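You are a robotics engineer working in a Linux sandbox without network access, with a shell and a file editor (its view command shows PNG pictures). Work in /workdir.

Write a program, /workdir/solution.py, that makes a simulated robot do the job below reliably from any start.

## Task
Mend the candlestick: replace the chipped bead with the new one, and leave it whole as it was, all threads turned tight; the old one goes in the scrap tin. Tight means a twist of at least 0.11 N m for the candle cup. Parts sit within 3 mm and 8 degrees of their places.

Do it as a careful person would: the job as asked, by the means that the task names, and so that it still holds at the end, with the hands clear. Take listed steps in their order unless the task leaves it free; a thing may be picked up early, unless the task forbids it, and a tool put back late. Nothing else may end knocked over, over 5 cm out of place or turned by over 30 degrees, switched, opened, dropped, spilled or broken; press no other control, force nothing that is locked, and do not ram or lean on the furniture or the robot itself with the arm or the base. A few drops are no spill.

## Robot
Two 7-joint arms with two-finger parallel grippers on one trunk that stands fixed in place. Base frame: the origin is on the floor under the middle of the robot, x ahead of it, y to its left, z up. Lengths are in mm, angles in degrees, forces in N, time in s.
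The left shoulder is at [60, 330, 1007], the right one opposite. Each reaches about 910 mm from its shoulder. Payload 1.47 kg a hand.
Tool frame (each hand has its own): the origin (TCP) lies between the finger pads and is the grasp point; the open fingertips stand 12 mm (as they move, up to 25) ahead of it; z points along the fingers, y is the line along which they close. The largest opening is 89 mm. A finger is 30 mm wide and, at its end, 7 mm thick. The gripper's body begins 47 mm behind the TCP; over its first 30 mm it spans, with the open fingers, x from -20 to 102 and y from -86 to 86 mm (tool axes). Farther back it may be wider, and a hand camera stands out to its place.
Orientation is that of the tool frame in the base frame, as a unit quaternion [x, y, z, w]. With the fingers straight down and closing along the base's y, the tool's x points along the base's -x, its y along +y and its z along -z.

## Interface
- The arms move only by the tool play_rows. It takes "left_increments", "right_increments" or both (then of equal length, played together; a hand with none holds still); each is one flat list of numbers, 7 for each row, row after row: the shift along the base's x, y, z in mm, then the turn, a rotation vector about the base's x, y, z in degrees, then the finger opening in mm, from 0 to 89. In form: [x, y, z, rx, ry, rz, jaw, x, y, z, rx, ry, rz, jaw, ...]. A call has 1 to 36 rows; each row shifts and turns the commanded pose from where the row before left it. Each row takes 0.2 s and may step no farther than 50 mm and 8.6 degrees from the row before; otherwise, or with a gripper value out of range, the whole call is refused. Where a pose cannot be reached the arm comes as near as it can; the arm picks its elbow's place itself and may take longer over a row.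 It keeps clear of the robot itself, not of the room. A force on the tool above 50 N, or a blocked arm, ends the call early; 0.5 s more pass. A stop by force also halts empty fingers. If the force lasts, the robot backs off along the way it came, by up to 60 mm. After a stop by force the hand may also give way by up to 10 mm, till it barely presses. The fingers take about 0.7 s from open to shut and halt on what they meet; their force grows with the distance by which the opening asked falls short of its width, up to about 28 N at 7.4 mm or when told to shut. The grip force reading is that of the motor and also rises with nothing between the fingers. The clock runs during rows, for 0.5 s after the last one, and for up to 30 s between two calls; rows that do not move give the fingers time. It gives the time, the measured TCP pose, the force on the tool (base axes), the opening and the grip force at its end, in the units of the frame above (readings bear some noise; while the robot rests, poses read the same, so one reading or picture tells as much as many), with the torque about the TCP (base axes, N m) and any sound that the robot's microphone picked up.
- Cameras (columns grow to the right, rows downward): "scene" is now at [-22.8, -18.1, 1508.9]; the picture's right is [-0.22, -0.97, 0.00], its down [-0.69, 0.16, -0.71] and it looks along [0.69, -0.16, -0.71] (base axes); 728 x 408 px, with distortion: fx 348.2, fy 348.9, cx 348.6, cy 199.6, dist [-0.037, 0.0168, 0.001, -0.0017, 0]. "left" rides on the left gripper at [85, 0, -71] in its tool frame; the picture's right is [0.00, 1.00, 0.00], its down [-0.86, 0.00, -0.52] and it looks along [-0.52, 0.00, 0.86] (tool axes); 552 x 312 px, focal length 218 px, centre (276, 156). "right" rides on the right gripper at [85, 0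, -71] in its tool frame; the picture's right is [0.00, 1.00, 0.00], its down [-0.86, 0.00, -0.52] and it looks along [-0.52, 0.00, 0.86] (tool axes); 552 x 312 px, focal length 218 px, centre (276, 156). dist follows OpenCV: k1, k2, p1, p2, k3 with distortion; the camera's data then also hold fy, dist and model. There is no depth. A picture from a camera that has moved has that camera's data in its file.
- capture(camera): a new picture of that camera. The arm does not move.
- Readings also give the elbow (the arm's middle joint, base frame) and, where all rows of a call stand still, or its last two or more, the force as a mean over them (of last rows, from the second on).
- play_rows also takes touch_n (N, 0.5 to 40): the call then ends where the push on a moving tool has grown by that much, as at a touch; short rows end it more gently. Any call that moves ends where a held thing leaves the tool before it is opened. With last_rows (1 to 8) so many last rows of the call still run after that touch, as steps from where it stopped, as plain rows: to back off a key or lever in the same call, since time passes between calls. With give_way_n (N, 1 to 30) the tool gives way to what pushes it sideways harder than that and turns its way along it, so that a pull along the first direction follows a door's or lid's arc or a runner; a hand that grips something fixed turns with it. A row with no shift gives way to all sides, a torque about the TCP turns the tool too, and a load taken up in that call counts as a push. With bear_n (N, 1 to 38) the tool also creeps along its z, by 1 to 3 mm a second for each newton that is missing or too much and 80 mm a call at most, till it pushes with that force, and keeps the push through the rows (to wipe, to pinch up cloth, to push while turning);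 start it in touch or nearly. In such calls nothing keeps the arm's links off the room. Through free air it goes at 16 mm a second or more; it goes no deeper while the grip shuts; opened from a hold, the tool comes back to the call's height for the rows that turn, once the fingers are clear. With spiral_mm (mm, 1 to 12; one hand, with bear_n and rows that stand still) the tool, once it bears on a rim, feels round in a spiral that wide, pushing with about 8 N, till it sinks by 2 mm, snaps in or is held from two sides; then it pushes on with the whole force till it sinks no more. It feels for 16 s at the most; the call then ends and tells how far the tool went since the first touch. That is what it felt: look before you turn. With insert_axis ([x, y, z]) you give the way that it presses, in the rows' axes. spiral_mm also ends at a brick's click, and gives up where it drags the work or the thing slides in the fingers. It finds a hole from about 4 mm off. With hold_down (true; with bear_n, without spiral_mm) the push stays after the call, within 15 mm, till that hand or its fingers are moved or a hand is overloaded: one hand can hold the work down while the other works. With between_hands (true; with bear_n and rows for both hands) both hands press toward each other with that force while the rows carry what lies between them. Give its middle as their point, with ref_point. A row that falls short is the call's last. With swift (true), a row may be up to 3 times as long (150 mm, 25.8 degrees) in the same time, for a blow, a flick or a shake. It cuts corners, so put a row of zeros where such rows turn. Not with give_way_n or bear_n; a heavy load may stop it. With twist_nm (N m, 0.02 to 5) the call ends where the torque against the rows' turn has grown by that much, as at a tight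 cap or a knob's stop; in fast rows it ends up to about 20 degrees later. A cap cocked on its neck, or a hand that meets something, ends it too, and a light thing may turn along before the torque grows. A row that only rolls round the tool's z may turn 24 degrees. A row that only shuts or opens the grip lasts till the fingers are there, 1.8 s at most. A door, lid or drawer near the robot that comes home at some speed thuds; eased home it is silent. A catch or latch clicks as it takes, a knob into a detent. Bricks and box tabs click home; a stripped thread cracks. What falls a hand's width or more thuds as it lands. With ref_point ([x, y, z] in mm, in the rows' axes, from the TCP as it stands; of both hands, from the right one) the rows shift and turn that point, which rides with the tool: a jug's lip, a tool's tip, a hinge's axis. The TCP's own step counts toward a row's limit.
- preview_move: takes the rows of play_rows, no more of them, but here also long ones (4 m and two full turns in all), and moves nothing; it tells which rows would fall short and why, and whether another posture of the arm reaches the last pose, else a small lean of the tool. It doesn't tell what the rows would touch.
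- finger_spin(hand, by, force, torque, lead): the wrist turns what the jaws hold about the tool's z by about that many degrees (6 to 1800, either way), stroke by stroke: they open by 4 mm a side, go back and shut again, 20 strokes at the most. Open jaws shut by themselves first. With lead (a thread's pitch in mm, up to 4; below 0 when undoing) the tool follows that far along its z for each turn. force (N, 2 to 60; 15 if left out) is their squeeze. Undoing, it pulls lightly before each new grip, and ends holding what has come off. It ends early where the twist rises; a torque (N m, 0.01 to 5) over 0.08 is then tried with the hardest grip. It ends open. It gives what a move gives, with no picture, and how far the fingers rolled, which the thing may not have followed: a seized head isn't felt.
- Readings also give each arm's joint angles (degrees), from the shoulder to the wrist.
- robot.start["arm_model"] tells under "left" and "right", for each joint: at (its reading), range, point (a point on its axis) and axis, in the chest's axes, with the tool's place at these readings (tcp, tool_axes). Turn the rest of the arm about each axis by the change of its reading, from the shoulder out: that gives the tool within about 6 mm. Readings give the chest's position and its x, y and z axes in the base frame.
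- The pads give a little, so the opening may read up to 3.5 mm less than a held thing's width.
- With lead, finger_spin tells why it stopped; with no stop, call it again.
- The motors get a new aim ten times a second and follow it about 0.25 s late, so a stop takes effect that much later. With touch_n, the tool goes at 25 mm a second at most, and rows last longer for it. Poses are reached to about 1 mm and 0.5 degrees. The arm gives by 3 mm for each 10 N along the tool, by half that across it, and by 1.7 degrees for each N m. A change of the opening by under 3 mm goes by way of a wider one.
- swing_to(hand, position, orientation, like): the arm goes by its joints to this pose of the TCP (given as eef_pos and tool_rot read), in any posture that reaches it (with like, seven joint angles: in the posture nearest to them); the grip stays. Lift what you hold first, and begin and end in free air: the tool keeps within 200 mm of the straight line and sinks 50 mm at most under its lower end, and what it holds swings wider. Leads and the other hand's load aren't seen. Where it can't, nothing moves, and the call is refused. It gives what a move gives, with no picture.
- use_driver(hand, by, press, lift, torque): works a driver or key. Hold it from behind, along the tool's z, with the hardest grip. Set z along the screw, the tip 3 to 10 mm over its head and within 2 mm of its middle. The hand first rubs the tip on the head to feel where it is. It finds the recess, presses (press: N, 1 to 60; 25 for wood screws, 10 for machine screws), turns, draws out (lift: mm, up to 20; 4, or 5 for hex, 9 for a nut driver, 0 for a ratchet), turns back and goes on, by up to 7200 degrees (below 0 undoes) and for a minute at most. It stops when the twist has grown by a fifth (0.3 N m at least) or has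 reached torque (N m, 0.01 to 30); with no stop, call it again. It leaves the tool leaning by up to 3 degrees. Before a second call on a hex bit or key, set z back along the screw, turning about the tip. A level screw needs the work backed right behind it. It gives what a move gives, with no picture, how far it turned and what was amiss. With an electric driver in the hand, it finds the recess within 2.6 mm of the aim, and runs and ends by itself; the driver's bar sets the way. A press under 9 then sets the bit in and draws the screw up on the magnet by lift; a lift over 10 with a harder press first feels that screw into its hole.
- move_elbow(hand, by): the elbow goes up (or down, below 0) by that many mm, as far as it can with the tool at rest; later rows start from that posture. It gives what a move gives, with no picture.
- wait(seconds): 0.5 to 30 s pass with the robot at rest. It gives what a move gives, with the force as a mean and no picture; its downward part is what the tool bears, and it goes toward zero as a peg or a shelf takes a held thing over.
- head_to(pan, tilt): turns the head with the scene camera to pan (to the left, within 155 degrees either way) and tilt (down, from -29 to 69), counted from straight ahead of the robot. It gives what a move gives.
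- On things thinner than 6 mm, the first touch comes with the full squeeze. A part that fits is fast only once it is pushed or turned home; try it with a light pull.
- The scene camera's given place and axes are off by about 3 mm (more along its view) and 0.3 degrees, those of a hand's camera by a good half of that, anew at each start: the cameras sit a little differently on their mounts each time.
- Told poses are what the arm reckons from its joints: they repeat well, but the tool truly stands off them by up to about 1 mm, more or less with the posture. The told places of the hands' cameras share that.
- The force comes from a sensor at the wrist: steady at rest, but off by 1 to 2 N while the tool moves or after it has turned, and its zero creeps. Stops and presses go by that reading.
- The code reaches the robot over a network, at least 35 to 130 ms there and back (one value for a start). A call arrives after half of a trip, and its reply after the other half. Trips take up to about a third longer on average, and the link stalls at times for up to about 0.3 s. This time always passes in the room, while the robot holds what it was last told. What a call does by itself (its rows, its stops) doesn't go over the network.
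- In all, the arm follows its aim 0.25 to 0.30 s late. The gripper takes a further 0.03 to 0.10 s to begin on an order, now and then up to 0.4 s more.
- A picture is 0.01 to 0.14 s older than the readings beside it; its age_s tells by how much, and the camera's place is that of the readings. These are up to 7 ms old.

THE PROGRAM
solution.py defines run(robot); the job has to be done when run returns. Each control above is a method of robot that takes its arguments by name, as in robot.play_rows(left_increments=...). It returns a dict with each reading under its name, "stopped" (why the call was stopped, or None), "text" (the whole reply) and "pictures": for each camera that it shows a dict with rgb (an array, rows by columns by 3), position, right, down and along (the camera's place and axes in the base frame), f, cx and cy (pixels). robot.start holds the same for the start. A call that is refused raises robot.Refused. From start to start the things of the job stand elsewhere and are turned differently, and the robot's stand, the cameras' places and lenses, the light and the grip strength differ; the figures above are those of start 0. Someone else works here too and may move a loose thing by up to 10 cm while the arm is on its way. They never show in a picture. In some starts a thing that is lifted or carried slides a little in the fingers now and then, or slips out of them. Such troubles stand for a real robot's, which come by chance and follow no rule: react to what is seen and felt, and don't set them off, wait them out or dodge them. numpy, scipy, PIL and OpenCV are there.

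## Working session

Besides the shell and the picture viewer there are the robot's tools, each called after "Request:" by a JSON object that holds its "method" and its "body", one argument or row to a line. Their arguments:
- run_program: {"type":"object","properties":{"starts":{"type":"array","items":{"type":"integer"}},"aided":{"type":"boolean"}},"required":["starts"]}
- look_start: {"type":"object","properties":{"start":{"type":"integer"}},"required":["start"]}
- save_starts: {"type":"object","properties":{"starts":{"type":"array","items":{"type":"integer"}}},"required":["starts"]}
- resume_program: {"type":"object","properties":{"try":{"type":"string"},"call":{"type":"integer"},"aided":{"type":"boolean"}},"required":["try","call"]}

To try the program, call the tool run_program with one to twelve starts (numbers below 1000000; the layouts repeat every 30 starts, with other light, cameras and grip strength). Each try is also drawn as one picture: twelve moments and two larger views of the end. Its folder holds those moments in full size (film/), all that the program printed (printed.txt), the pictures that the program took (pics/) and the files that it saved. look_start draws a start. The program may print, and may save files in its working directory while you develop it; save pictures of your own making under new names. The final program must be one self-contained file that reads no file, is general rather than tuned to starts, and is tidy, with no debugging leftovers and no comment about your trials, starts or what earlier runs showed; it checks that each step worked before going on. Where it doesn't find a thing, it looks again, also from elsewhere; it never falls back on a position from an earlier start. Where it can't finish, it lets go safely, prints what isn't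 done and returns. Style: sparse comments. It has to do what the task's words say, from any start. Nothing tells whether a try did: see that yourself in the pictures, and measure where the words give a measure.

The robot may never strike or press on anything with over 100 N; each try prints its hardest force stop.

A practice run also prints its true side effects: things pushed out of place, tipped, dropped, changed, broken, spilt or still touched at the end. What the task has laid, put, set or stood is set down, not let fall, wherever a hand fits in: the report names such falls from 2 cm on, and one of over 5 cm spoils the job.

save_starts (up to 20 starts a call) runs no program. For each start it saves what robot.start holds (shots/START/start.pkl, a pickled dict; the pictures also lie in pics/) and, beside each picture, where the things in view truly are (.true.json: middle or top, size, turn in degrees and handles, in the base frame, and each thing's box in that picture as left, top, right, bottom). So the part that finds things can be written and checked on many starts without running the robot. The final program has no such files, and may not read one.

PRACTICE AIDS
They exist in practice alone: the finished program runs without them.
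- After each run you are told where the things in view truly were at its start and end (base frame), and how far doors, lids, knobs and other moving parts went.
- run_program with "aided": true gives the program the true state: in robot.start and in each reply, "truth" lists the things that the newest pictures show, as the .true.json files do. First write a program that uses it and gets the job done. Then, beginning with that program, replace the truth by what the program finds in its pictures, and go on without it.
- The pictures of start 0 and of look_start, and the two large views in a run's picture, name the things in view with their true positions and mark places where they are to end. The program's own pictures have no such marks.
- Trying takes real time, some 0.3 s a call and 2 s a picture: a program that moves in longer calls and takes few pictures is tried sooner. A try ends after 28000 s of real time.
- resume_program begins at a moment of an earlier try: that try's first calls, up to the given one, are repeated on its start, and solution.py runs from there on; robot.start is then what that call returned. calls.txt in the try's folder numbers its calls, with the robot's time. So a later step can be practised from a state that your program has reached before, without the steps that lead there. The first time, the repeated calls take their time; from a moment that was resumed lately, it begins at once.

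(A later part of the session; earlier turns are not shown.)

```bash
cd /workdir && wc -l src/*.py dev/*.py && cat src/00_head.py src/30_robot.py
```

```text
   65 src/00_head.py
  205 src/10_view.py
   99 src/20_find.py
   42 src/25_bench.py
  265 src/30_robot.py
  154 src/40_world.py
  499 src/50_job.py
   46 dev/calib.py
   22 dev/e1.py
   11 dev/e2.py
    9 dev/e3.py
   14 dev/e4.py
   25 dev/e5.py
   18 dev/e6.py
   17 dev/e7.py
   28 dev/e8.py
   11 dev/e9.py
   39 dev/kin.py
   55 dev/lib0.py
   71 dev/tools.py
   74 dev/trace.py
   19 dev/vis0.py
 1788 total
"""Replace the chipped bead of a candlestick and screw its candle cup back on."""
import copy

import cv2
import numpy as np
from scipy.spatial.transform import Rotation

TABLE = 760.0
ROD_TOP = TABLE + 159
CARRY = TABLE + 215
PITCH = 1.0
UP = np.array([0.0, 0.0, 1.0])
SIDES = {"left": 1, "right": -1}

# Turned parts as convex pieces: (colour, [(radius, height over the part's origin), ...]).
BEAD = [("teal", [(11.3, -15), (16.5, -11), (19.2, -5.5), (19.8, 0), (19.2, 5.5), (16.5, 11), (11.3, 15)])]
DISH = [("brass", [(14, -7.5), (27.5, -1.3), (27.5, 7)])]
CUP = [("brass", [(8.5, -10), (12.7, -7), (12.7, 16)]),
       ("brass", [(14, 16), (14, 19)]),
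       ("brass", [(8.5, -19), (8.5, -10)])]
FOOT = [("brass", [(52, 0), (52, 9.5), (13, 22)])]
LOWER_BEADS = [(None, [(10, 26), (19, 34), (20, 41), (19, 48), (10, 56)]),
               (None, [(15, 56), (18, 77), (18, 89), (15, 110)])]


def vec(*values):
    return np.array(values, float)


def norm(v):
    return float(np.linalg.norm(v))


def unit(v):
    return np.asarray(v, float) / max(norm(v), 1e-9)


def at_height(point, z):
    return vec(point[0], point[1], z)


def apart(a, b):
    return float(np.hypot(a[0] - b[0], a[1] - b[1]))


def angle(a, b):
    return float(np.degrees(np.arccos(np.clip(unit(a) @ unit(b), -1, 1))))


def turn(axis, degrees):
    return Rotation.from_rotvec(unit(axis) * degrees, degrees=True).as_matrix()


def ramp(x, zero, one):
    return np.clip((x - zero) / (one - zero), 0, 1)


def raised(shape, height):
    return [(colour, [(r, z + height) for r, z in profile]) for colour, profile in shape]


def box(xs, ys, zs):
    return np.array([[x, y, z] for x in xs for y in ys for z in zs], float)


class Trouble(Exception):
    """A step did not work."""


class Pose:
    """A tool pose with a level closing line: the camera toward yaw, the fingers swung that way by pitch."""

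    def __init__(self, pos, yaw, pitch=0.0):
        self.pos, self.yaw, self.pitch = np.array(pos, float), yaw, pitch
        (cy, cp), (sy, sp) = np.cos(np.radians([yaw, pitch])), np.sin(np.radians([yaw, pitch]))
        self.rot = vec([cy * cp, sy, cy * sp], [sy * cp, -cy, sy * sp], [sp, 0, -cp])

    def moved(self, shift):
        return Pose(self.pos + shift, self.yaw, self.pitch)

    def raised_to(self, z):
        return self.moved(max(z - self.pos[2], 0) * UP)


def heading(v):
    return float(np.degrees(np.arctan2(v[1], v[0])))


def wrap(degrees):
    return (degrees + 180) % 360 - 180


def tip_ahead(opening):
    return 25 - 13 * (max(opening - 6, 0) / 83) ** 2


def hand_boxes(opening):
    """Fingers, knuckles, body, wrist and camera as boxes in the tool frame."""
    half = opening / 2
    boxes = [((-16, 16), sorted((s * half, s * (half + 8))), (-12, tip_ahead(opening))) for s in (1, -1)]
    boxes += [((-16, 16), sorted((s * half, s * (half + 17))), (-30, tip_ahead(opening) - 15)) for s in (1, -1)]
    boxes += [((-18, 18), sorted((s * half, s * (half + 42))), (-80, -30)) for s in (1, -1)]
    return boxes + [((-25, 35), (-55, 55), (-100, -47)), ((-45, 45), (-45, 45), (-260, -100)),
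                    ((30, 102), (-24, 24), (-105, -47))]


def hand_points(opening):
    return np.vstack([box(*(np.linspace(low, high, int((high - low) / 18) + 2) for low, high in spans))
                      for spans in hand_boxes(opening)])


class Chain:
    """Kinematics of one arm in the base frame."""

    def __init__(self, model, chest, chest_axes):
        frame = np.array(chest_axes, float).T
        self.zero = np.array(model["at"], float)
        self.low, self.high = np.array(model["range"], float).T
        self.points = np.array(model["point"], float) @ frame.T + chest
        self.axes = np.array([unit(a) for a in model["axis"]]) @ frame.T
        self.tcp = frame @ model["tcp"] + chest
        self.rot = frame @ np.array(model["tool_axes"], float).T

    def forward(self, joints):
        turns = Rotation.from_rotvec(self.axes * (joints - self.zero)[:, None], degrees=True).as_matrix()
        rot, shift, points, axes = np.eye(3), np.zeros(3), [], []
        for point, axis, step in zip(self.points, self.axes, turns):
            points.append(rot @ point + shift)
            axes.append(rot @ axis)
            shift, rot = shift + rot @ (point - step @ point), rot @ step
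        return rot @ self.tcp + shift, rot @ self.rot, np.array(points), np.array(axes)

    def inverse(self, pos, rot, joints):
        """Joint angles for a pose with the elbow up and some room to every limit, or None."""
        joints, free = np.array(joints, float), [0, 1, 3, 4, 5, 6]
        for _ in range(40):
            now, now_rot, points, axes = self.forward(joints)
            miss = np.append(pos - now, 300 * Rotation.from_matrix(rot @ now_rot.T).as_rotvec())
            if norm(miss) < 1:
                return joints
            slopes = np.vstack([np.cross(axes, now - points).T, 300 * axes.T])[:, free]
            step = np.degrees(slopes.T @ np.linalg.solve(slopes @ slopes.T + 100 * np.eye(6), miss))
            joints[free] += step * min(1, 20 / np.abs(step).max())
            joints = np.clip(joints, self.low + 12, self.high - 12)
        return None


class Hand:
    """One arm: its readings, its moves and the part that it holds."""

    STRETCH = 647

    def __init__(self, rig, side):
        self.rig, self.side, self.sign = rig, side, SIDES[side]
        self.chain = Chain(rig.state["arm_model"][side], np.array(rig.state["chest position"]), rig.state["chest axes"])
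        self.shoulder = self.chain.points[0]
        self.rest = Pose(self.shoulder + [430, 0, 130], -90 * self.sign)
        self.camera = np.zeros(6)
        self.middle = np.zeros(3)
        self.jaw = 89.0
        self.part = None

    def read(self, name):
        return np.array(self.rig.state[f"{self.side}_{name}"], float)

    @property
    def pos(self):
        """The point midway between the fingers."""
        return self.read("eef_pos") + self.rot @ self.middle

    @property
    def rot(self):
        return Rotation.from_quat(self.read("tool_rot")).as_matrix()

    @property
    def pose(self):
        rot = self.rot
        return Pose(self.pos, heading(rot[:, 1]) + 90, float(np.degrees(np.arctan2(rot[2, 0], -rot[2, 2]))))

    @property
    def width(self):
        return float(self.read("grip_width"))

    def bearing(self, pos):
        return heading(pos - self.shoulder)

    def roll(self, pose):
        """The pose's yaw counted from the middle of the wrist's range."""
        return wrap(pose.yaw - self.bearing(pose.pos))

    def stretch(self, pose):
        z = pose.rot[:, 2]
        out = pose.pos - 247 * z - self.shoulder
        return norm(out - 76 * unit(out - z * (out @ z)))

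    def posture(self, pose):
        seed = [-self.sign * self.bearing(pose.pos), 25, 0, 85, 0, 70 - pose.pitch, self.sign * self.roll(pose)]
        joints = self.chain.inverse(pose.pos, pose.rot, seed)
        return joints if joints is not None and self.chain.forward(joints)[2][5, 2] > TABLE + 65 else None

    def bodies(self, own_camera):
        """Convex pieces of this arm that may hide something from a camera."""
        pos, rot = self.pos, self.rot
        pieces = [pos + box(*b) @ rot.T for b in hand_boxes(self.width)]
        if own_camera:
            return pieces[:6]
        points = self.chain.forward(self.read("joint angles"))[2]
        joints, cube = [points[1], points[3], points[5], pos - 250 * rot[:, 2]], box(*[(-55, 55)] * 3)
        return pieces + [np.vstack([a + cube, b + cube]) for a, b in zip(joints, joints[1:])]

    def find_middle(self, views):
        """Measure how far off the wrist's axis the dark fingers close, from views with different backgrounds."""
        dark = ramp(np.max([view.val for view in views], 0), 0.75, 0.45)
        across = self.width / 2 + np.arange(-20, 24, 0.2)
        centres = []
        for points in (box([15], across, range(-8, 8)), box([15], -across, range(-8, 8))):
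            weights = View.sample(dark, views[-1].project(self.read("eef_pos") + points @ self.rot.T))
            centres.append(np.average(points[:, 1], weights=weights + 1e-6))
        self.middle = vec(0, np.clip(np.mean(centres), -2, 2), 0)

    def past_load(self, view):
        """The view without the held part."""
        if not self.part:
            return view
        return view.without(self.part.shape, self.pos + self.rot @ self.part.held,
                            axes_about(self.rot @ self.part.held_axis))

    def within_reach(self, pose):
        inward = unit(at_height(self.shoulder - pose.pos, 0))
        for _ in range(40):
            if self.stretch(pose) <= self.STRETCH:
                break
            pose = pose.moved(5 * inward)
        return pose

    def play(self, rows, **options):
        """Play rows of shifts and turns; tell whether something ended them early."""
        for first in range(0, len(rows), 36):
            flat = [float(v) for row in rows[first:first + 36] for v in (*row, self.jaw)]
            stopped = self.rig.call("play_rows", **{f"{self.side}_increments": flat}, **options)["stopped"]
            if self.part and self.width < self.part.width / 2:
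                raise Trouble(f"the {self.lose().name} slipped out of the fingers")
            if stopped:
                return True
        return False

    def between(self, start, goal, step):
        """Poses on the straight way to the goal, a row apart, with the wrist kept in its range."""
        shift, tilt = goal.pos - start.pos, goal.pitch - start.pitch
        spin = self.roll(goal) + self.bearing(goal.pos) - self.roll(start) - self.bearing(start.pos)
        count = int(np.ceil(max(norm(shift) / step, np.hypot(spin, tilt) / 7.5, 0.5)))
        return [Pose(start.pos + share * shift, start.yaw + share * spin, start.pitch + share * tilt)
                for share in np.arange(1, count + 1) / count]

    def go(self, *goals, step=36):
        """Move through free air."""
        rows, last, rot = [], self.pose, self.rot
        for goal in goals:
            for pose in self.between(last, goal, step):
                rows.append([*(pose.pos - last.pos - (pose.rot - rot) @ self.middle),
                             *Rotation.from_matrix(pose.rot @ rot.T).as_rotvec(degrees=True)])
                last, rot = pose, pose.rot
        self.play(rows)
        if norm(self.pos - last.pos) > 12 or angle(self.rot[:, 0], rot[:, 0]) > 6:
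            raise Trouble(f"the {self.side} hand did not get to its aim")

    def spin(self, degrees, shift=(0, 0, 0), about=None, step=22, **options):
        """Roll the upright tool about the vertical through its fingers or through a point close by."""
        arm = at_height(self.read("eef_pos") - (self.pos if about is None else about), 0)
        count = int(np.ceil(max(abs(degrees) / step, (norm(shift) + norm(arm * np.radians(degrees))) / 0.8, 0.5)))
        path = np.array([turn(UP, share * degrees) @ arm + share * np.array(shift)
                         for share in np.linspace(0, 1, count + 1)])
        return self.play([[*move, 0, 0, degrees / count] for move in np.diff(path, axis=0)], **options)

    def spin_to(self, roll, pos):
        self.spin(roll - self.roll(self.pose), pos - self.pos)

    def settle(self, pos):
        if apart(pos, self.pos) > 1 or abs(pos[2] - self.pos[2]) > 2:
            self.slide(pos - self.pos, 10)

    def slide(self, shift, step, **options):
        count = int(np.ceil(max(norm(shift) / step, 0.5)))
        return self.play([[*np.divide(shift, count), 0, 0, 0]] * count, **options)

    def feel(self, z, step=1.5, push=3.0, **options):
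        """Go up or down to a height; tell whether something resisted twice at the same place."""
        for again in range(6):
            before = self.pos[2]
            if not self.slide((z - before) * UP, step, touch_n=push, **options):
                return False
            if again and abs(self.pos[2] - before) < 1:
                break
            step = min(step, 2)
        return True

    def grip(self, opening):
        self.jaw = float(np.clip(opening, 0, 89))
        self.play([[0] * 6])

    def lose(self):
        part, self.part = self.part, None
        part.place, part.seen = at_height(self.pos, TABLE + part.half), False
        return part

    def release(self, gap=14):
        self.part = None
        self.grip(self.width + gap)


class Rig:
    """The robot with its newest readings."""

    def __init__(self, robot):
        self.robot, self.state = robot, dict(robot.start)
        self.hands = {side: Hand(self, side) for side in SIDES}

    def call(self, name, **arguments):
        reply = getattr(self.robot, name)(**arguments)
        self.state.update(reply)
        return reply

    def view(self, camera, picture):
        bodies = [body for side, hand in self.hands.items() for body in hand.bodies(side == camera)]
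        return View(picture, bodies, self.hands[camera].camera if camera in self.hands else np.zeros(6))

    def look(self, camera):
        return self.view(camera, self.call("capture", camera=camera)["pictures"][camera])
```

```bash
cd /workdir && cat src/40_world.py && cat dev/trace.py build.sh ed.py tl.sh
```

```text
class Part:
    """A piece that comes off the rod: where it is, and how it sits in the fingers."""

    def __init__(self, name, shape, width, size, depth, seat, holes=None):
        self.name, self.shape, self.colour = name, shape, shape[0][0]
        self.width, self.size, self.depth, self.seat, self.holes = width, size, depth, seat, holes
        self.half = self.standing(UP)
        self.place, self.axis, self.seen = None, UP, True
        self.held, self.held_axis = vec(0, 0, depth), -UP

    def standing(self, axis):
        """The height of its middle over its lowest point."""
        return max(r * norm(axis[:2]) - z * axis[2] for _, profile in self.shape for r, z in profile)

    @property
    def pitch(self):
        """The pitch at which the hand holds it upright."""
        return wrap(heading([-self.held_axis[2], self.held_axis[0]]) - 60) + 60

    def grasp(self, place, yaw, pitch=0.0, axis=UP):
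        """The pose that takes it at a place with the fingertips clear of what it rests on."""
        along = Pose(place, yaw, pitch).rot[:, 2]
        tips = (tip_ahead(self.width) - self.depth) * -along[2] + 15 * norm(along[:2])
        in_tray = 3 < place[2] - self.standing(axis) - TABLE < 9 and self.standing(axis) > 12
        rise = max(tips + (8 if in_tray else 2.5) - self.standing(axis), 0)
        return Pose(place - self.depth * along + rise * UP, yaw, pitch)

    def holding(self, place, yaw, pitch=0.0):
        """The pose that holds it at a place."""
        return Pose(place - Pose(place, yaw, pitch).rot @ self.held, yaw, pitch)

    def hole_shows(self, views, fit):
        """How plainly the dark hole is seen where a fit with its axis upright puts it."""
        hole = fit.pos + fit.axis * self.holes[int(fit.axis[2] < 0)]
        shows = []
        for view in views:
            inner, outer = (view.sample(view.val, view.project(hole + revolve([(r, 0) for r in radii], 12)))
                            for radii in ((0, 1.5, 3), (7, 9)))
            shows.append(ramp(inner.min() / max(np.median(outer), 0.01), 0.7, 0.4))
        return float(np.mean(shows))

    def lying(self, views, place):
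        """The best of all ways in which it may lie near a place, as (score, fit)."""
        half_turns = 1 if self.shape is BEAD else 2
        axes = [UP, -UP][:half_turns] + [turn(UP, yaw)[:, 0] for yaw in range(0, 180 * half_turns, 30)]
        rated = []
        for axis in axes[:2] if self.shape is DISH else axes:
            fit = Fit(views, self.shape, place, axis, (20, 20, 20), (20, 20), reach=10)
            bonus = 0.0
            if self.holes and abs(fit.axis[2]) > 0.7:
                bonus = 0.5 * self.hole_shows(views, fit) - 0.3
            rated.append((fit.score + bonus, fit))
        return max(rated, key=lambda pair: pair[0])


class World:
    """What is known of the bench and the things on it."""

    def __init__(self):
        self.bench = Bench()
        self.old = Part("chipped bead", BEAD, width=39, size=38, depth=12, seat=125, holes=(14, -14))
        self.new = Part("new bead", BEAD, width=39, size=38, depth=12, seat=125, holes=(14, -14))
        self.dish = Part("drip dish", DISH, width=55, size=52, depth=16, seat=147.5, holes=(2.5, -7.5))
        self.cup = Part("candle cup", CUP, width=26.5, size=32, depth=16, seat=169)
        self.parts = [self.old, self.new, self.dish, self.cup]
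        self.fitted = [self.old, self.dish, self.cup]
        self.stick = self.tin = None
        self.lean, self.tin_yaw = UP, 0.0

    def on_rod(self, z):
        return self.stick + (z - TABLE) * self.lean

    def loose(self, besides=None):
        return [part for part in self.parts if part.place is not None and part is not besides]

    def stack(self, *marked):
        """The candlestick's shape, with the outline of the foot and of the marked parts to be fitted."""
        shape = FOOT + LOWER_BEADS
        for part in self.fitted:
            shape = shape + [(colour if part in marked else None, profile)
                             for colour, profile in raised(part.shape, part.seat)]
        return shape

    def in_tin(self, place):
        return bool(np.all(np.abs((place - self.tin) @ turn(UP, self.tin_yaw))[:2] < (42, 32)))

    def sightings(self, part, views):
        """Places where a loose part may lie, the likeliest first."""
        found = []
        for view in views:
            for place, size, plain in blobs(view.without(self.stack(), self.stick), part.colour, TABLE + part.half):
                likeness = ramp(abs(np.log(size / part.size)), 0.45, 0.12) * ramp(plain, -0.1, 0.7)
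                if (likeness > 0.1 and apart(place, GRID[cell_of(place)]) < 5 and place[0] > self.bench.edge - 20
                        and all(apart(place, other.place) > 25 for other in self.loose(part))):
                    was_bare = self.bench.bound[cell_of(place)] == 0
                    found.append((place, likeness * (3 if was_bare else 1)))
        near = self.stick if part.place is None else part.place
        scores = [(likeness + sum(vote for other, vote in found if apart(place, other) < 20))
                  / (1 + (apart(place, near) / 250) ** 2) for place, likeness in found]
        places = []
        for index in np.argsort(scores)[::-1]:
            if all(apart(found[index][0], place) > 25 for place in places):
                places.append(found[index][0])
        return places

    def heights(self, besides=None):
        """Height maps of the known things and of whatever else may stand on the bench."""
        known, other = np.zeros(GRID.shape[:2], np.float32), self.bench.heights()
        top = 188 if self.cup in self.fitted else 159
        things = [(self.stick, 53, 20), (self.stick, 29, top)]
        things += [(self.tin, 66, 28)] if self.tin is not None else []
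        things += [(part.place, part.width / 2, 0 if part is besides else 2 * part.half) for part in self.loose()]
        for place, radius, height in things:
            distance = grid_distance(place)
            other[distance < radius + 22] = 0
            known[(distance < radius) & (known < height)] = height
        return known, cv2.morphologyEx(other, cv2.MORPH_OPEN, disc(2))

    def risk(self, opening, besides=None):
        """A function that rates how closely the hand at a pose crowds the things around it."""
        known, other = self.heights(besides)
        maps = [(weight * trust, cv2.dilate(heights, disc(margin / GRID_STEP)))
                for heights, trust in ((known, 8), (other, 1)) for margin, weight in ((5, 1), (18, 0.3), (35, 0.08))]
        local = hand_points(opening)

        def rate(pose):
            points = pose.pos + local @ pose.rot.T
            cells = cell_of(points)
            return sum(weight * max(float(np.max(heights[cells] + TABLE - points[:, 2])), 0) for weight, heights in maps)
        return rate

    def clear_level(self, poses, opening):
        """The height at which the hand and its load pass over everything under these poses."""
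        heights = cv2.dilate(self.heights()[1], disc(15 / GRID_STEP))
        local = np.vstack([hand_points(opening), box((-28, 28), (-28, 28), (36,))])
        level = CARRY
        for pose in poses:
            points = local @ pose.rot.T
            level = max(level, float(np.max(heights[cell_of(pose.pos + points)] - points[:, 2])) + TABLE + 10)
        return level

    def free_spots(self, part):
        """Bare places on the bench with room for a part, the handiest first."""
        known, other = self.heights(part)
        bare = (known + other == 0) & (GRID[..., 0] > self.bench.edge + 15)
        room = cv2.distanceTransform(bare.astype(np.uint8), cv2.DIST_L2, 5) * GRID_STEP
        away = grid_distance(self.stick)
        cost = (np.abs(away - 135) + 4 * np.maximum(65 - room, 0)
                + np.maximum(self.bench.edge + 130 - GRID[..., 0], 0))
        cost[(room < part.width / 2 + 10) | (away < 90)] = np.inf
        cost, places = cost[::5, ::5].ravel(), GRID[::5, ::5].reshape(-1, 3)
        return [(places[i], float(cost[i])) for i in np.argsort(cost) if np.isfinite(cost[i])]


# ---- development tracer (not part of the final program)
import pickle, time, traceback
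np.set_printoptions(precision=1, suppress=True, linewidth=250)
def LOG(*a):
    with open('log.txt', 'a') as f: print(*a, file=f)
NAMES = {'candlestick foot': 'foot', 'candle cup': 'cup', 'brass drip dish': 'dish', 'chipped bead': 'old', 'new bead': 'new', 'scrap tin': 'tin'}
class Traced:
    def __init__(s, robot):
        s.robot, s.start, s.Refused, s.n, s.seen = robot, robot.start, robot.Refused, 0, {}
        s.state = dict(robot.start)
        pickle.dump(dict(robot.start), open('start.pkl', 'wb'))
    def __getattr__(s, name):
        def f(**k):
            try: r = getattr(s.robot, name)(**k)
            except s.Refused as e:
                LOG('   REFUSED', name, e); raise
            s.n += 1; s.state.update(r)
            h = k.get('hand') or next((x for x in SIDES if x + '_increments' in k), None)
            line = f"  {s.n} {s.state['time']} {name[:5]}"
            if name == 'capture':
                line += ' ' + k['camera']
                pickle.dump({**{a: b for a, b in s.state.items() if a not in ('pictures', 'arm_model')}, 'camera': k['camera'], 'pic': r['pictures'][k['camera']]}, open(f'p{s.n:03d}.pkl', 'wb'))
            elif h and h + '_eef_pos' in r:
                rows = np.reshape(k.get(h + '_increments', [0] * 7), (-1, 7))
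                e = Rotation.from_matrix(Rotation.from_quat(r[h + '_tool_rot']).as_matrix() @ np.diag([1., -1, -1])).as_euler('ZYX', degrees=True)
                line += f" {h[0]} n{len(rows)} d{rows.sum(0)[[0, 1, 2, 5]]} j{rows[-1, 6]:.0f} " + ' '.join(f'{a[:5]}={b}' for a, b in k.items() if not isinstance(b, (list, str)))
                line += f" -> {r[h + '_eef_pos']} {e} F{r[h + '_wrist_force']} T{r[h + '_ft_torque'][2]} w{r[h + '_grip_width']}"
            extra = [l[:200] for l in r['text'].split('\n') if not l.startswith(('left_', 'right_', 'left joints', 'right joints', 'chest', 'head', 'time', 'pictures'))]
            if name != 'capture' and extra: line += ' !' + ' '.join('TOUCH' + l[14:17] if 'force on the tool changed' in l else l for l in extra)
            for t in r.get('truth') or []:
                if t['name'] in NAMES:
                    v = (*map(int, t['centre']), int(t.get('yaw', 0)), int(t['tilt']))
                    if s.seen.get(t['name']) != v:
                        s.seen[t['name']] = v; line += f" <{NAMES[t['name']]} {' '.join(map(str, v))}>"
            LOG(' '.join(line.replace(',', '').replace('[ ', '[').split()))
            return r
        return f
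def _brief(v):
    if isinstance(v, Pose): return f'Pose({v.pos} {v.yaw:.0f} {v.pitch:.0f})'
    if isinstance(v, Fit): return f'Fit({v.pos} ax{100 * v.axis} s{v.score:.2f})'
    if isinstance(v, (list, tuple)): return '[' + ' '.join(_brief(x) for x in v[:5]) + ']'
    if isinstance(v, float): return f'{v:.2f}'
    if isinstance(v, View): return 'view'
    if callable(v): return getattr(v, '__name__', 'f')
    return str(getattr(v, 'name', getattr(v, 'side', v)))
def _wrap(cls, name):
    inner = getattr(cls, name)
    def f(self, *a, **k):
        LOG('>', name, *map(_brief, a)); t = time.process_time()
        try: r = inner(self, *a, **k)
        except Exception as e:
            LOG('<', name, 'RAISED', repr(e)); raise
        if r is not None: LOG('<', name, _brief(r), f'cpu {time.process_time() - t:.1f}')
        return r
    f.__name__ = name
    setattr(cls, name, f)
for _n, _f in list(vars(Job).items()):
    if type(_f).__name__ == 'function' and not _n.startswith('_') and _n not in ('look', 'best_pose', 'hover', 'rod_pose', 'head_views', 'wider_views', 'advance', 'clasp'): _wrap(Job, _n)
_wrap(World, 'sightings')
_ft = find_tin
def find_tin(*a):
    r = _ft(*a); LOG('   tin', r); return r
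_fit = Fit.__init__
def _f2(self, views, *a, **k):
    _fit(self, views, *a, **k)
    if not getattr(Fit, 'quiet', False): LOG('   fit', len(views), _brief(self), np.round(views[0].mount, 2).tolist() if self.calibrate else '')
Fit.__init__ = _f2
_run = run
def run(robot):
    try: _run(Traced(robot))
    except Exception:
        LOG(traceback.format_exc()); print('CRASH', traceback.format_exc()[-600:])
cd /workdir; cat src/*.py $@ dev/trace.py > solution.py; python -m py_compile solution.py
def sub(path,*pairs):
    path='/workdir/src/'+path if '/' not in path else path
    s=open(path).read()
    for a,b in zip(pairs[::2],pairs[1::2]):
        if isinstance(a,tuple):
            i=s.index(a[0]); j=s.index(a[1],i+1) if a[1] else len(s); s=s[:i]+b+s[j:]
        else:
            assert s.count(a)==1,(s.count(a),a); s=s.replace(a,b)
    open(path,'w').write(s)
# tl.sh run from-pattern [n] [width]
awk "/$2/{f=1} f" runs/$1/log.txt | grep -v "^> respot\|^< respot\|captu\|^> travel\|reach_stick\|> choose\|> take \|> grip_cup\|> threaded" | head -${3:-30} | sed 's/ax\[  0.   0. 100.\] //; s/ play_//' | cut -c1-${4:-190}
```

```bash
cd /workdir && cat src/50_job.py
```

```text
class Job:
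    """The steps of the repair."""

    SWING = 150
    YAWS = range(0, 360, 15)

    def __init__(self, robot):
        self.rig, self.world = Rig(robot), World()
        self.hands = list(self.rig.hands.values())
        self.main = None
        self.views = [self.rig.view(camera, picture) for camera, picture in robot.start["pictures"].items()]
        for view in self.views:
            self.world.bench.add(view)
        self.measured = self.scrapped = self.tight = self.crooked = self.done = False

    # Moving about

    def travel(self, hand, goal):
        """Go up, across over whatever is in the way, and down to the goal."""
        for other in self.hands:
            if other is not hand and norm(other.pos - other.rest.pos) > 30 and goal is not hand.rest:
                self.travel(other, other.rest)
        start, level = hand.pose, CARRY
        if apart(start.pos, goal.pos) > 30:
            level = self.world.clear_level(hand.between(start, goal, 20), max(hand.width, hand.jaw))
        way = [hand.within_reach(pose.raised_to(level)) for pose in (start, goal) if pose.pos[2] < level - 3]
        hand.go(*way, goal)

    def hover(self, hand, pose):
        self.travel(hand, hand.within_reach(pose.raised_to(CARRY)))
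        return self.look(hand)

    def best_pose(self, hand, poses, risk):
        """The least awkward of some poses, as (cost, pose)."""
        rated = [(risk(pose) + 1.5 * abs(pose.pitch) + 0.05 * abs(hand.roll(pose)), pose) for pose in poses
                 if abs(hand.roll(pose)) < 166 and hand.stretch(pose.moved(50 * UP)) < hand.STRETCH]
        rated.sort(key=lambda pair: pair[0])
        return next((pair for pair in rated if hand.posture(pair[1]) is not None), (np.inf, None))

    def rod_pose(self, pitch):
        """The main hand's pose for work at the rod with that pitch, or None."""
        place, bearing = self.world.on_rod(ROD_TOP), self.main.bearing(self.world.stick)
        poses = [Pose(place, bearing + yaw, pitch) for yaw in self.YAWS]
        return self.best_pose(self.main, poses, lambda pose: 0)[1]

    # Finding things

    def look(self, hand=None):
        view = self.rig.look(hand.side if hand else "scene")
        self.world.bench.add(view)
        return hand.past_load(view) if hand else view

    def head_views(self):
        """Scene views, first as the head stands and then with it turned this way and that."""
        yield self.look()
        pan, tilt = self.rig.robot.start["head pan, tilt"]
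        for aim in ((0, 40), (25, 45), (-25, 45), (pan, tilt)):
            self.rig.call("head_to", pan=aim[0], tilt=aim[1])
            yield self.look()

    def find_stick(self, views):
        for view in self.head_views():
            place = find_candlestick(views + [view])
            if place is not None:
                self.world.stick = place
                return view
        raise Trouble("the candlestick is not in sight")

    def find_tin(self, views, near, radius):
        place, yaw, score = find_tin(views, grid_around(near, radius))
        if score > 0.4:
            self.world.tin, self.world.tin_yaw = place, yaw
        return score > 0.4

    def survey(self):
        world = self.world
        for hand in self.hands:
            self.rig.call("swing_to", hand=hand.side, position=hand.rest.pos.tolist(),
                          orientation=Rotation.from_matrix(hand.rest.rot).as_quat().tolist(),
                          like=hand.posture(hand.rest).tolist())
        self.views.append(self.find_stick([]))
        world.bench.find_edge()
        if not (self.find_tin(self.views, world.stick, 450)
                or any(self.find_tin([view], world.stick, 600) for view in self.head_views())):
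            raise Trouble("the scrap tin is not in sight")
        self.main = min(self.hands, key=lambda hand: apart(hand.shoulder, world.stick))

    def reach_stick(self, roll):
        """Bring the main hand over the candlestick, following it if it has been moved."""
        hand, world = self.main, self.world
        for _ in range(4):
            view = self.hover(hand, Pose(world.stick, hand.bearing(world.stick) + roll))
            fit = Fit([view], world.stack(), world.stick, world.lean)
            if fit.score < 0.45:
                self.find_stick([view])
                continue
            moved, world.stick = apart(world.stick, fit.pos), fit.pos
            if moved < 10:
                return view
        raise Trouble("the candlestick could not be made out")

    def circle_stick(self):
        """Views of the candlestick from three sides."""
        hand = self.main
        hand.jaw = 55.0
        views = [self.reach_stick(120)]
        for roll in (0, -120):
            hand.spin_to(roll, self.world.on_rod(CARRY))
            views.append(self.look(hand))
        return views

    def measure(self):
        """Find the rod's axis and the seat of the main hand's camera and fingers."""
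        hand, world = self.main, self.world
        views = self.circle_stick()
        fit = Fit(views, world.stack(world.dish, world.cup), world.stick, tilt=(0.4, 0.4), calibrate=True)
        if fit.score < 0.45:
            raise Trouble("the candlestick could not be measured")
        world.stick, world.lean, hand.camera = fit.pos, fit.axis, views[0].mount
        hand.find_middle(views)
        world.new.place = next(iter(world.sightings(world.new, self.views + views)), None)
        world.new.seen = world.new.place is not None
        self.measured = True

    def seek(self, part):
        """Look for a part that is not where it was left: on the rod first, then ever farther around."""
        world = self.world
        views = self.circle_stick()
        if part.seat > max([other.seat for other in world.fitted], default=0):
            fit = Fit(views, part.shape, world.on_rod(TABLE + part.seat), shift=(1, 1, 4), tilt=(2, 2))
            if fit.score > 0.35 and apart(fit.pos, world.stick) < 5:
                world.fitted.append(part)
                part.place, part.axis, part.seen = None, UP, True
                return
        tried = []
        for views in self.wider_views(views):
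            places = [place for place in world.sightings(part, views) if all(apart(place, old) > 25 for old in tried)]
            for place in places[:1]:
                tried.append(place)
                if self.examine(part, place):
                    return
        raise Trouble(f"the {part.name} is not in sight")

    def wider_views(self, views):
        yield views + [self.look()]
        for hand in self.hands:
            self.travel(hand, hand.rest)
        views = views + [self.look(hand) for hand in self.hands]
        for view in self.head_views():
            yield views + [view]

    def examine(self, part, place):
        """Look at a place from two sides; tell whether the part lies there, and note how."""
        views, yaws, last = [], self.YAWS, part.place
        part.place, part.axis = place, UP
        for _ in range(2):
            hand, pose = self.choose_grasp(part, yaws, 60)
            if pose is None:
                break
            hand.jaw = 70.0
            self.travel(hand, pose)
            views.append(self.look(hand).without(self.world.stack()[1:], self.world.stick))
            yaws = [yaw for yaw in yaws if abs(wrap(yaw - pose.yaw)) > 50]
        score, fit = part.lying(views, place) if views else (0, None)
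        part.seen = score > 0.4
        part.place, part.axis = (fit.pos, fit.axis) if part.seen else (last, UP)
        if angle(part.axis, UP) < 8:
            part.axis = UP
        return part.seen

    def respot(self, part, views):
        """Fit a loose part in the newest views; tell whether it still lies where it was thought to."""
        views = [view.without(self.world.stack()[1:], self.world.stick) for view in views]
        resting = TABLE + part.standing(part.axis)
        fit = Fit(views[-1:], part.shape, part.place, part.axis, (20, 20, 3))
        if fit.score > 0.35 and apart(fit.pos, part.place) < 12:
            fit = Fit(views, part.shape, part.place, part.axis, (20, 20, 4 if len(views) > 1 else 0))
            if fit.pos[2] < resting + 2.5:
                fit = Fit(views, part.shape, at_height(fit.pos, resting), part.axis, reach=5)
            part.place = fit.pos
            return True
        for place in self.world.sightings(part, views[-1:]):
            fit = Fit(views[-1:], part.shape, place)
            if fit.score > 0.7:
                part.place = fit.pos
                return False
        part.seen = False
        raise Trouble(f"the {part.name} is not where it was")

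    # Handling loose parts

    def choose_grasp(self, part, yaws=YAWS, above=0):
        """The hand and pose that take a loose part best; one that lies is taken so that it can be stood up."""
        pitches = (-24, -12, 0, 12, 24) + (() if part is self.world.dish else (36, 45))
        tilt = angle(part.axis, UP)
        if 35 < tilt < 145:
            yaws = [heading(part.axis) + end + off for end in (0, 180) for off in (0, -15, 15)]
        crowding = self.world.risk(part.width + 16, part)

        def risk(pose):
            if tilt < 35:
                return crowding(pose)
            off = abs(wrap(pose.yaw - heading(part.axis))) * (tilt < 145)
            return crowding(pose) + 8 * pose.pitch + 2 * (min(off, 180 - off) if part.shape is BEAD else off)

        poses = [part.grasp(part.place, yaw, pitch, part.axis).moved(above * UP)
                 for yaw in yaws for pitch in pitches + (-32,) * (tilt > 35)]
        options = [(*self.best_pose(hand, poses, risk), hand) for hand in self.hands]
        _, pose, hand = min(options, key=lambda option: option[0] + 80 * (option[2] is not self.main))
        return hand, pose

    def close_in(self, hand, part, pose):
        """Come down around a part in stages; tell whether it stayed put all the while."""
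        def goal():
            return part.grasp(part.place, pose.yaw, pose.pitch, part.axis)

        hand.jaw = part.width + 16
        views = [self.hover(hand, pose)]
        if not self.respot(part, views):
            return False
        hand.go(goal().moved(45 * UP))
        views.append(self.look(hand))
        if not self.respot(part, views):
            return False
        if hand.slide(goal().pos - hand.pos, 5, touch_n=4) and hand.feel(goal().pos[2]):
            if hand.pos[2] > goal().pos[2] + 6:
                raise Trouble(f"something is in the way at the {part.name}")
            hand.slide(2 * UP, 2)
        views.append(self.look(hand))
        if not self.respot(part, views):
            return False
        hand.settle(at_height(goal().pos, hand.pos[2]))
        return True

    def clasp(self, hand, part, place):
        hand.grip(0)
        if abs(hand.width - part.width) > 4:
            hand.grip(max(hand.width, part.width) + 14)
            part.seen = part in self.world.fitted
            raise Trouble(f"the fingers did not close on the {part.name}")
        part.held = (place - hand.pos) @ hand.rot * (1, 0, 1)
        part.held_axis = unit(part.axis @ hand.rot * (1, 0, 1))
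        if part.shape is BEAD and not -70 < part.pitch < 110:
            part.held_axis = -part.held_axis

    def pick(self, part):
        for _ in range(4):
            hand, pose = self.choose_grasp(part)
            if pose is None:
                part.seen = False
                raise Trouble(f"the {part.name} is out of reach")
            if self.close_in(hand, part, pose):
                self.clasp(hand, part, part.place)
                hand.part, part.place = part, None
                return hand
        raise Trouble(f"the {part.name} could not be picked up")

    def choose_spot(self, hand, part, pitch, then, lean):
        """A bare place for the part, as (cost, pose), where the next hand reaches it with no more than that lean."""
        risk = self.world.risk(part.width + 16)
        options = [(np.inf, None)]
        for spot, cost in self.world.free_spots(part):
            place = spot + part.half * UP
            if then.stretch(part.grasp(place, then.bearing(place), lean).moved(50 * UP)) > then.STRETCH - 8:
                continue
            awkward, pose = self.best_pose(hand, [part.grasp(place, yaw, pitch) for yaw in self.YAWS], risk)
            if pose is not None:
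                options.append((cost + awkward, pose))
            if len(options) > 30:
                break
        return min(options, key=lambda option: option[0])

    def set_down(self, hand, pose, floor, above):
        """Lower the held part onto a floor, by feel for the last stretch, and let go."""
        part = hand.part
        axis = pose.rot @ part.held_axis
        z = floor + part.standing(axis) - (pose.rot @ part.held)[2]
        hand.go(Pose(at_height(pose.pos, z + above), pose.yaw, pose.pitch))
        if not (hand.feel(z + 5, 4) or hand.feel(z - 10)) or hand.pos[2] > z + 16:
            raise Trouble(f"the {part.name} did not come to rest")
        part.place = at_height(hand.pos + hand.rot @ part.held, TABLE + part.half)
        part.axis, part.seen = UP, angle(axis, UP) < 10 and angle(part.axis, UP) < 10
        hand.release()

    def park(self, hand, then=None):
        part, then = hand.part, then or self.main
        pitch = float(np.clip(part.pitch, -24, 60))
        for tilt, lean in ((0, 0 if part is self.world.cup else 24), (8, 12), (-10, 24)):
            pose = self.choose_spot(hand, part, pitch + tilt, then, lean)[1]
            if pose is not None:
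                self.hover(hand, pose)
                return self.set_down(hand, pose, TABLE, 22)
        raise Trouble(f"there is no room to put down the {part.name}")

    def take(self, part):
        """Pick up a part; tell whether the main hand now holds it fit for the rod, or has only shifted it."""
        hand = self.pick(part)
        squarely = angle(part.axis, UP) < 1 and (abs(part.pitch) < 2 or part is not self.world.cup)
        if hand is self.main and squarely and self.rod_pose(part.pitch):
            return True
        self.park(hand)
        return False

    def scrap(self):
        world, part = self.world, self.world.old
        hand = self.main if self.main.part else self.pick(part)
        for _ in range(4):
            tin = world.tin
            poses = [part.holding(tin + (4 + part.half) * UP, world.tin_yaw + yaw, pitch)
                     for yaw in self.YAWS for pitch in (0, 12, 24, 36)]
            pose = self.best_pose(hand, poses, world.risk(part.width + 14))[1]
            if pose is None:
                raise Trouble("the scrap tin is out of reach")
            view = self.hover(hand, pose)
            if not (self.find_tin([view], tin, 130) or self.find_tin([view, self.look()], tin, 260)):
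                raise Trouble("the scrap tin is not in sight")
            if apart(tin, world.tin) < 15:
                break
        self.set_down(hand, pose.moved(world.tin - tin), TABLE + 4, 38)
        view = self.hover(hand, pose)
        self.find_tin([view], world.tin, 130)
        inside = [place for place in world.sightings(part, [view]) if world.in_tin(place)]
        self.scrapped = part.seen = bool(inside)
        if not inside:
            raise Trouble("the chipped bead is not in the scrap tin")

    # Work at the rod

    def threaded(self):
        """Tell by a light pull whether the held cup is on the thread."""
        return self.main.feel(self.main.pos[2] + 7, 1)

    def surround(self, part, roll, pitch=0.0):
        """Lower the open fingers around a part on the rod."""
        hand = self.main
        hand.jaw = part.width + 24
        self.reach_stick(roll)
        goal = part.grasp(self.world.on_rod(TABLE + part.seat), hand.pose.yaw, pitch)
        if pitch:
            hand.go(goal.raised_to(CARRY))
        if hand.slide(goal.pos - hand.pos, 5, touch_n=5) and hand.feel(goal.pos[2]):
            raise Trouble(f"something is in the way at the {part.name}")
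        hand.settle(goal.pos)

    def grip_cup(self, roll):
        hand, cup = self.main, self.world.cup
        place = self.world.on_rod(TABLE + cup.seat + 3)
        hand.spin_to(roll, place + cup.depth * UP)
        self.clasp(hand, cup, place)

    def unscrew(self):
        hand = self.main
        self.surround(self.world.cup, -self.SWING)
        self.tight = self.crooked = False
        for _ in range(12):
            self.grip_cup(-self.SWING)
            hand.spin(2 * self.SWING, PITCH * self.SWING / 180 * UP)
            if not self.threaded():
                return
            hand.release(10)
        raise Trouble("the candle cup does not come off")

    def lift_off(self):
        """Draw the held part up off the rod, or leave it there if it sticks."""
        hand = self.main
        if hand.feel(ROD_TOP + hand.part.half + 28, 4, 7, give_way_n=1):
            part = hand.lose()
            hand.release()
            raise Trouble(f"the {part.name} sticks on the rod")

    def take_off(self):
        hand, world = self.main, self.world
        part, pitch = world.fitted[-1], 0
        if part is world.cup:
            self.unscrew()
        else:
            if part is world.dish and self.choose_spot(hand, part, 0, hand, 0)[0] > 250:
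                pitch = 20
            self.surround(part, 0, pitch)
            self.clasp(hand, part, world.on_rod(TABLE + part.seat))
        hand.part = world.fitted.pop()
        self.lift_off()
        if part is not world.old:
            self.park(hand)

    def find_rod(self, part, roll):
        """Dab the held part on the rod's tip, here and there, until the tip sinks into its hole."""
        hand = self.main
        self.reach_stick(roll)
        pose = part.holding(self.world.on_rod(ROD_TOP + part.half), hand.pose.yaw, part.pitch)
        across = 1.5 * Pose(pose.pos, pose.yaw).rot[:, :2]
        offsets = sorted(((x + y / 2, 0.87 * y) for x in range(-3, 4) for y in (-1, 0, 1)),
                         key=lambda offset: np.hypot(offset[0], 1.4 * offset[1]))
        places = [pose.pos + across @ offset for offset in offsets[:15]]
        rim, touches = pose.pos[2], []
        while places and len(touches) < 20:
            place = places.pop(0)
            hand.go(hand.pose.raised_to(rim + 2.5), Pose(at_height(place, rim + 2.5), pose.yaw, pose.pitch), step=8)
            hand.slide(-10 * UP, 1.2, touch_n=4)
            touches.append((hand.pos[2], place))
            rim = max(rim, hand.pos[2])
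            if hand.pos[2] < rim - 2:
                return
            deepest = min(range(len(touches)), key=lambda index: touches[index][0])
            if touches[deepest][0] < rim - 2:
                places.insert(0, touches[deepest][1])
                touches[deepest] = (rim, places[0])
        raise Trouble(f"the {part.name} does not go onto the rod")

    def slip_on(self, part):
        hand = self.main
        self.find_rod(part, hand.roll(self.rod_pose(part.pitch)))
        seat = TABLE + part.seat - (hand.rot @ part.held)[2]
        if not (hand.feel(seat + 3, 4, 8, give_way_n=1) or hand.feel(seat - 6, 1.5, 6)) or hand.pos[2] > seat + 8:
            raise Trouble(f"the {part.name} does not slide down the rod")
        hand.release()
        self.world.fitted.append(part)

    def start_cup(self):
        hand, world = self.main, self.world
        self.find_rod(world.cup, self.SWING)
        hand.spin(-2 * self.SWING, about=world.on_rod(ROD_TOP), step=15, bear_n=5, twist_nm=0.15)
        if not self.threaded():
            raise Trouble("the candle cup did not catch the thread")
        hand.release(10)
        world.fitted.append(world.cup)

    def tighten(self):
        """Run the cup down and twist it tight, pressing a little so that the foot stays put."""
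        hand = self.main
        self.surround(self.world.cup, self.SWING)
        for _ in range(12):
            self.grip_cup(self.SWING)
            seated = hand.spin(-2 * self.SWING, step=15, bear_n=7, twist_nm=0.1)
            hand.release(10)
            if seated:
                self.grip_cup(40)
                self.tight = hand.spin(-80, step=3, bear_n=9, twist_nm=0.19)
                hand.release(10)
                if self.tight:
                    return
        raise Trouble("the candle cup does not come tight")

    def inspect(self):
        world = self.world
        views = self.circle_stick()
        Fit(views, world.cup.shape, world.on_rod(TABLE + world.cup.seat), shift=(1, 1, 4), tilt=(2, 2))
        self.travel(self.main, self.main.rest)
        self.look()
        self.done = True

    def advance(self):
        """Do the next step that is still to do."""
        world = self.world
        missing = [part for part in world.parts if not part.seen]
        if self.main is None:
            self.survey()
        elif not self.measured:
            self.measure()
        elif missing:
            self.seek(missing[0])
        elif world.old in world.fitted or self.crooked:
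            self.take_off()
        elif not self.scrapped:
            self.scrap()
        elif len(world.fitted) < 3:
            part = (world.new, world.dish, world.cup)[len(world.fitted)]
            if self.take(part):
                self.start_cup() if part is world.cup else self.slip_on(part)
        elif not self.tight:
            self.tighten()
        else:
            self.inspect()

    def empty_hands(self):
        """After a setback, put down what is held so that the step can begin afresh."""
        for hand in self.hands:
            if hand.part:
                if apart(hand.pos, self.world.stick) < 25 and hand.pos[2] < ROD_TOP + hand.part.half + 25:
                    self.lift_off()
                self.park(hand)
            elif hand.jaw == 0:
                hand.release()


def run(robot):
    job = Job(robot)
    for _ in range(5):
        try:
            job.empty_hands()
            for _ in range(30):
                job.advance()
                if job.done:
                    return
        except (Trouble, robot.Refused) as trouble:
            print("Setback:", trouble)
    print("Not done")
```

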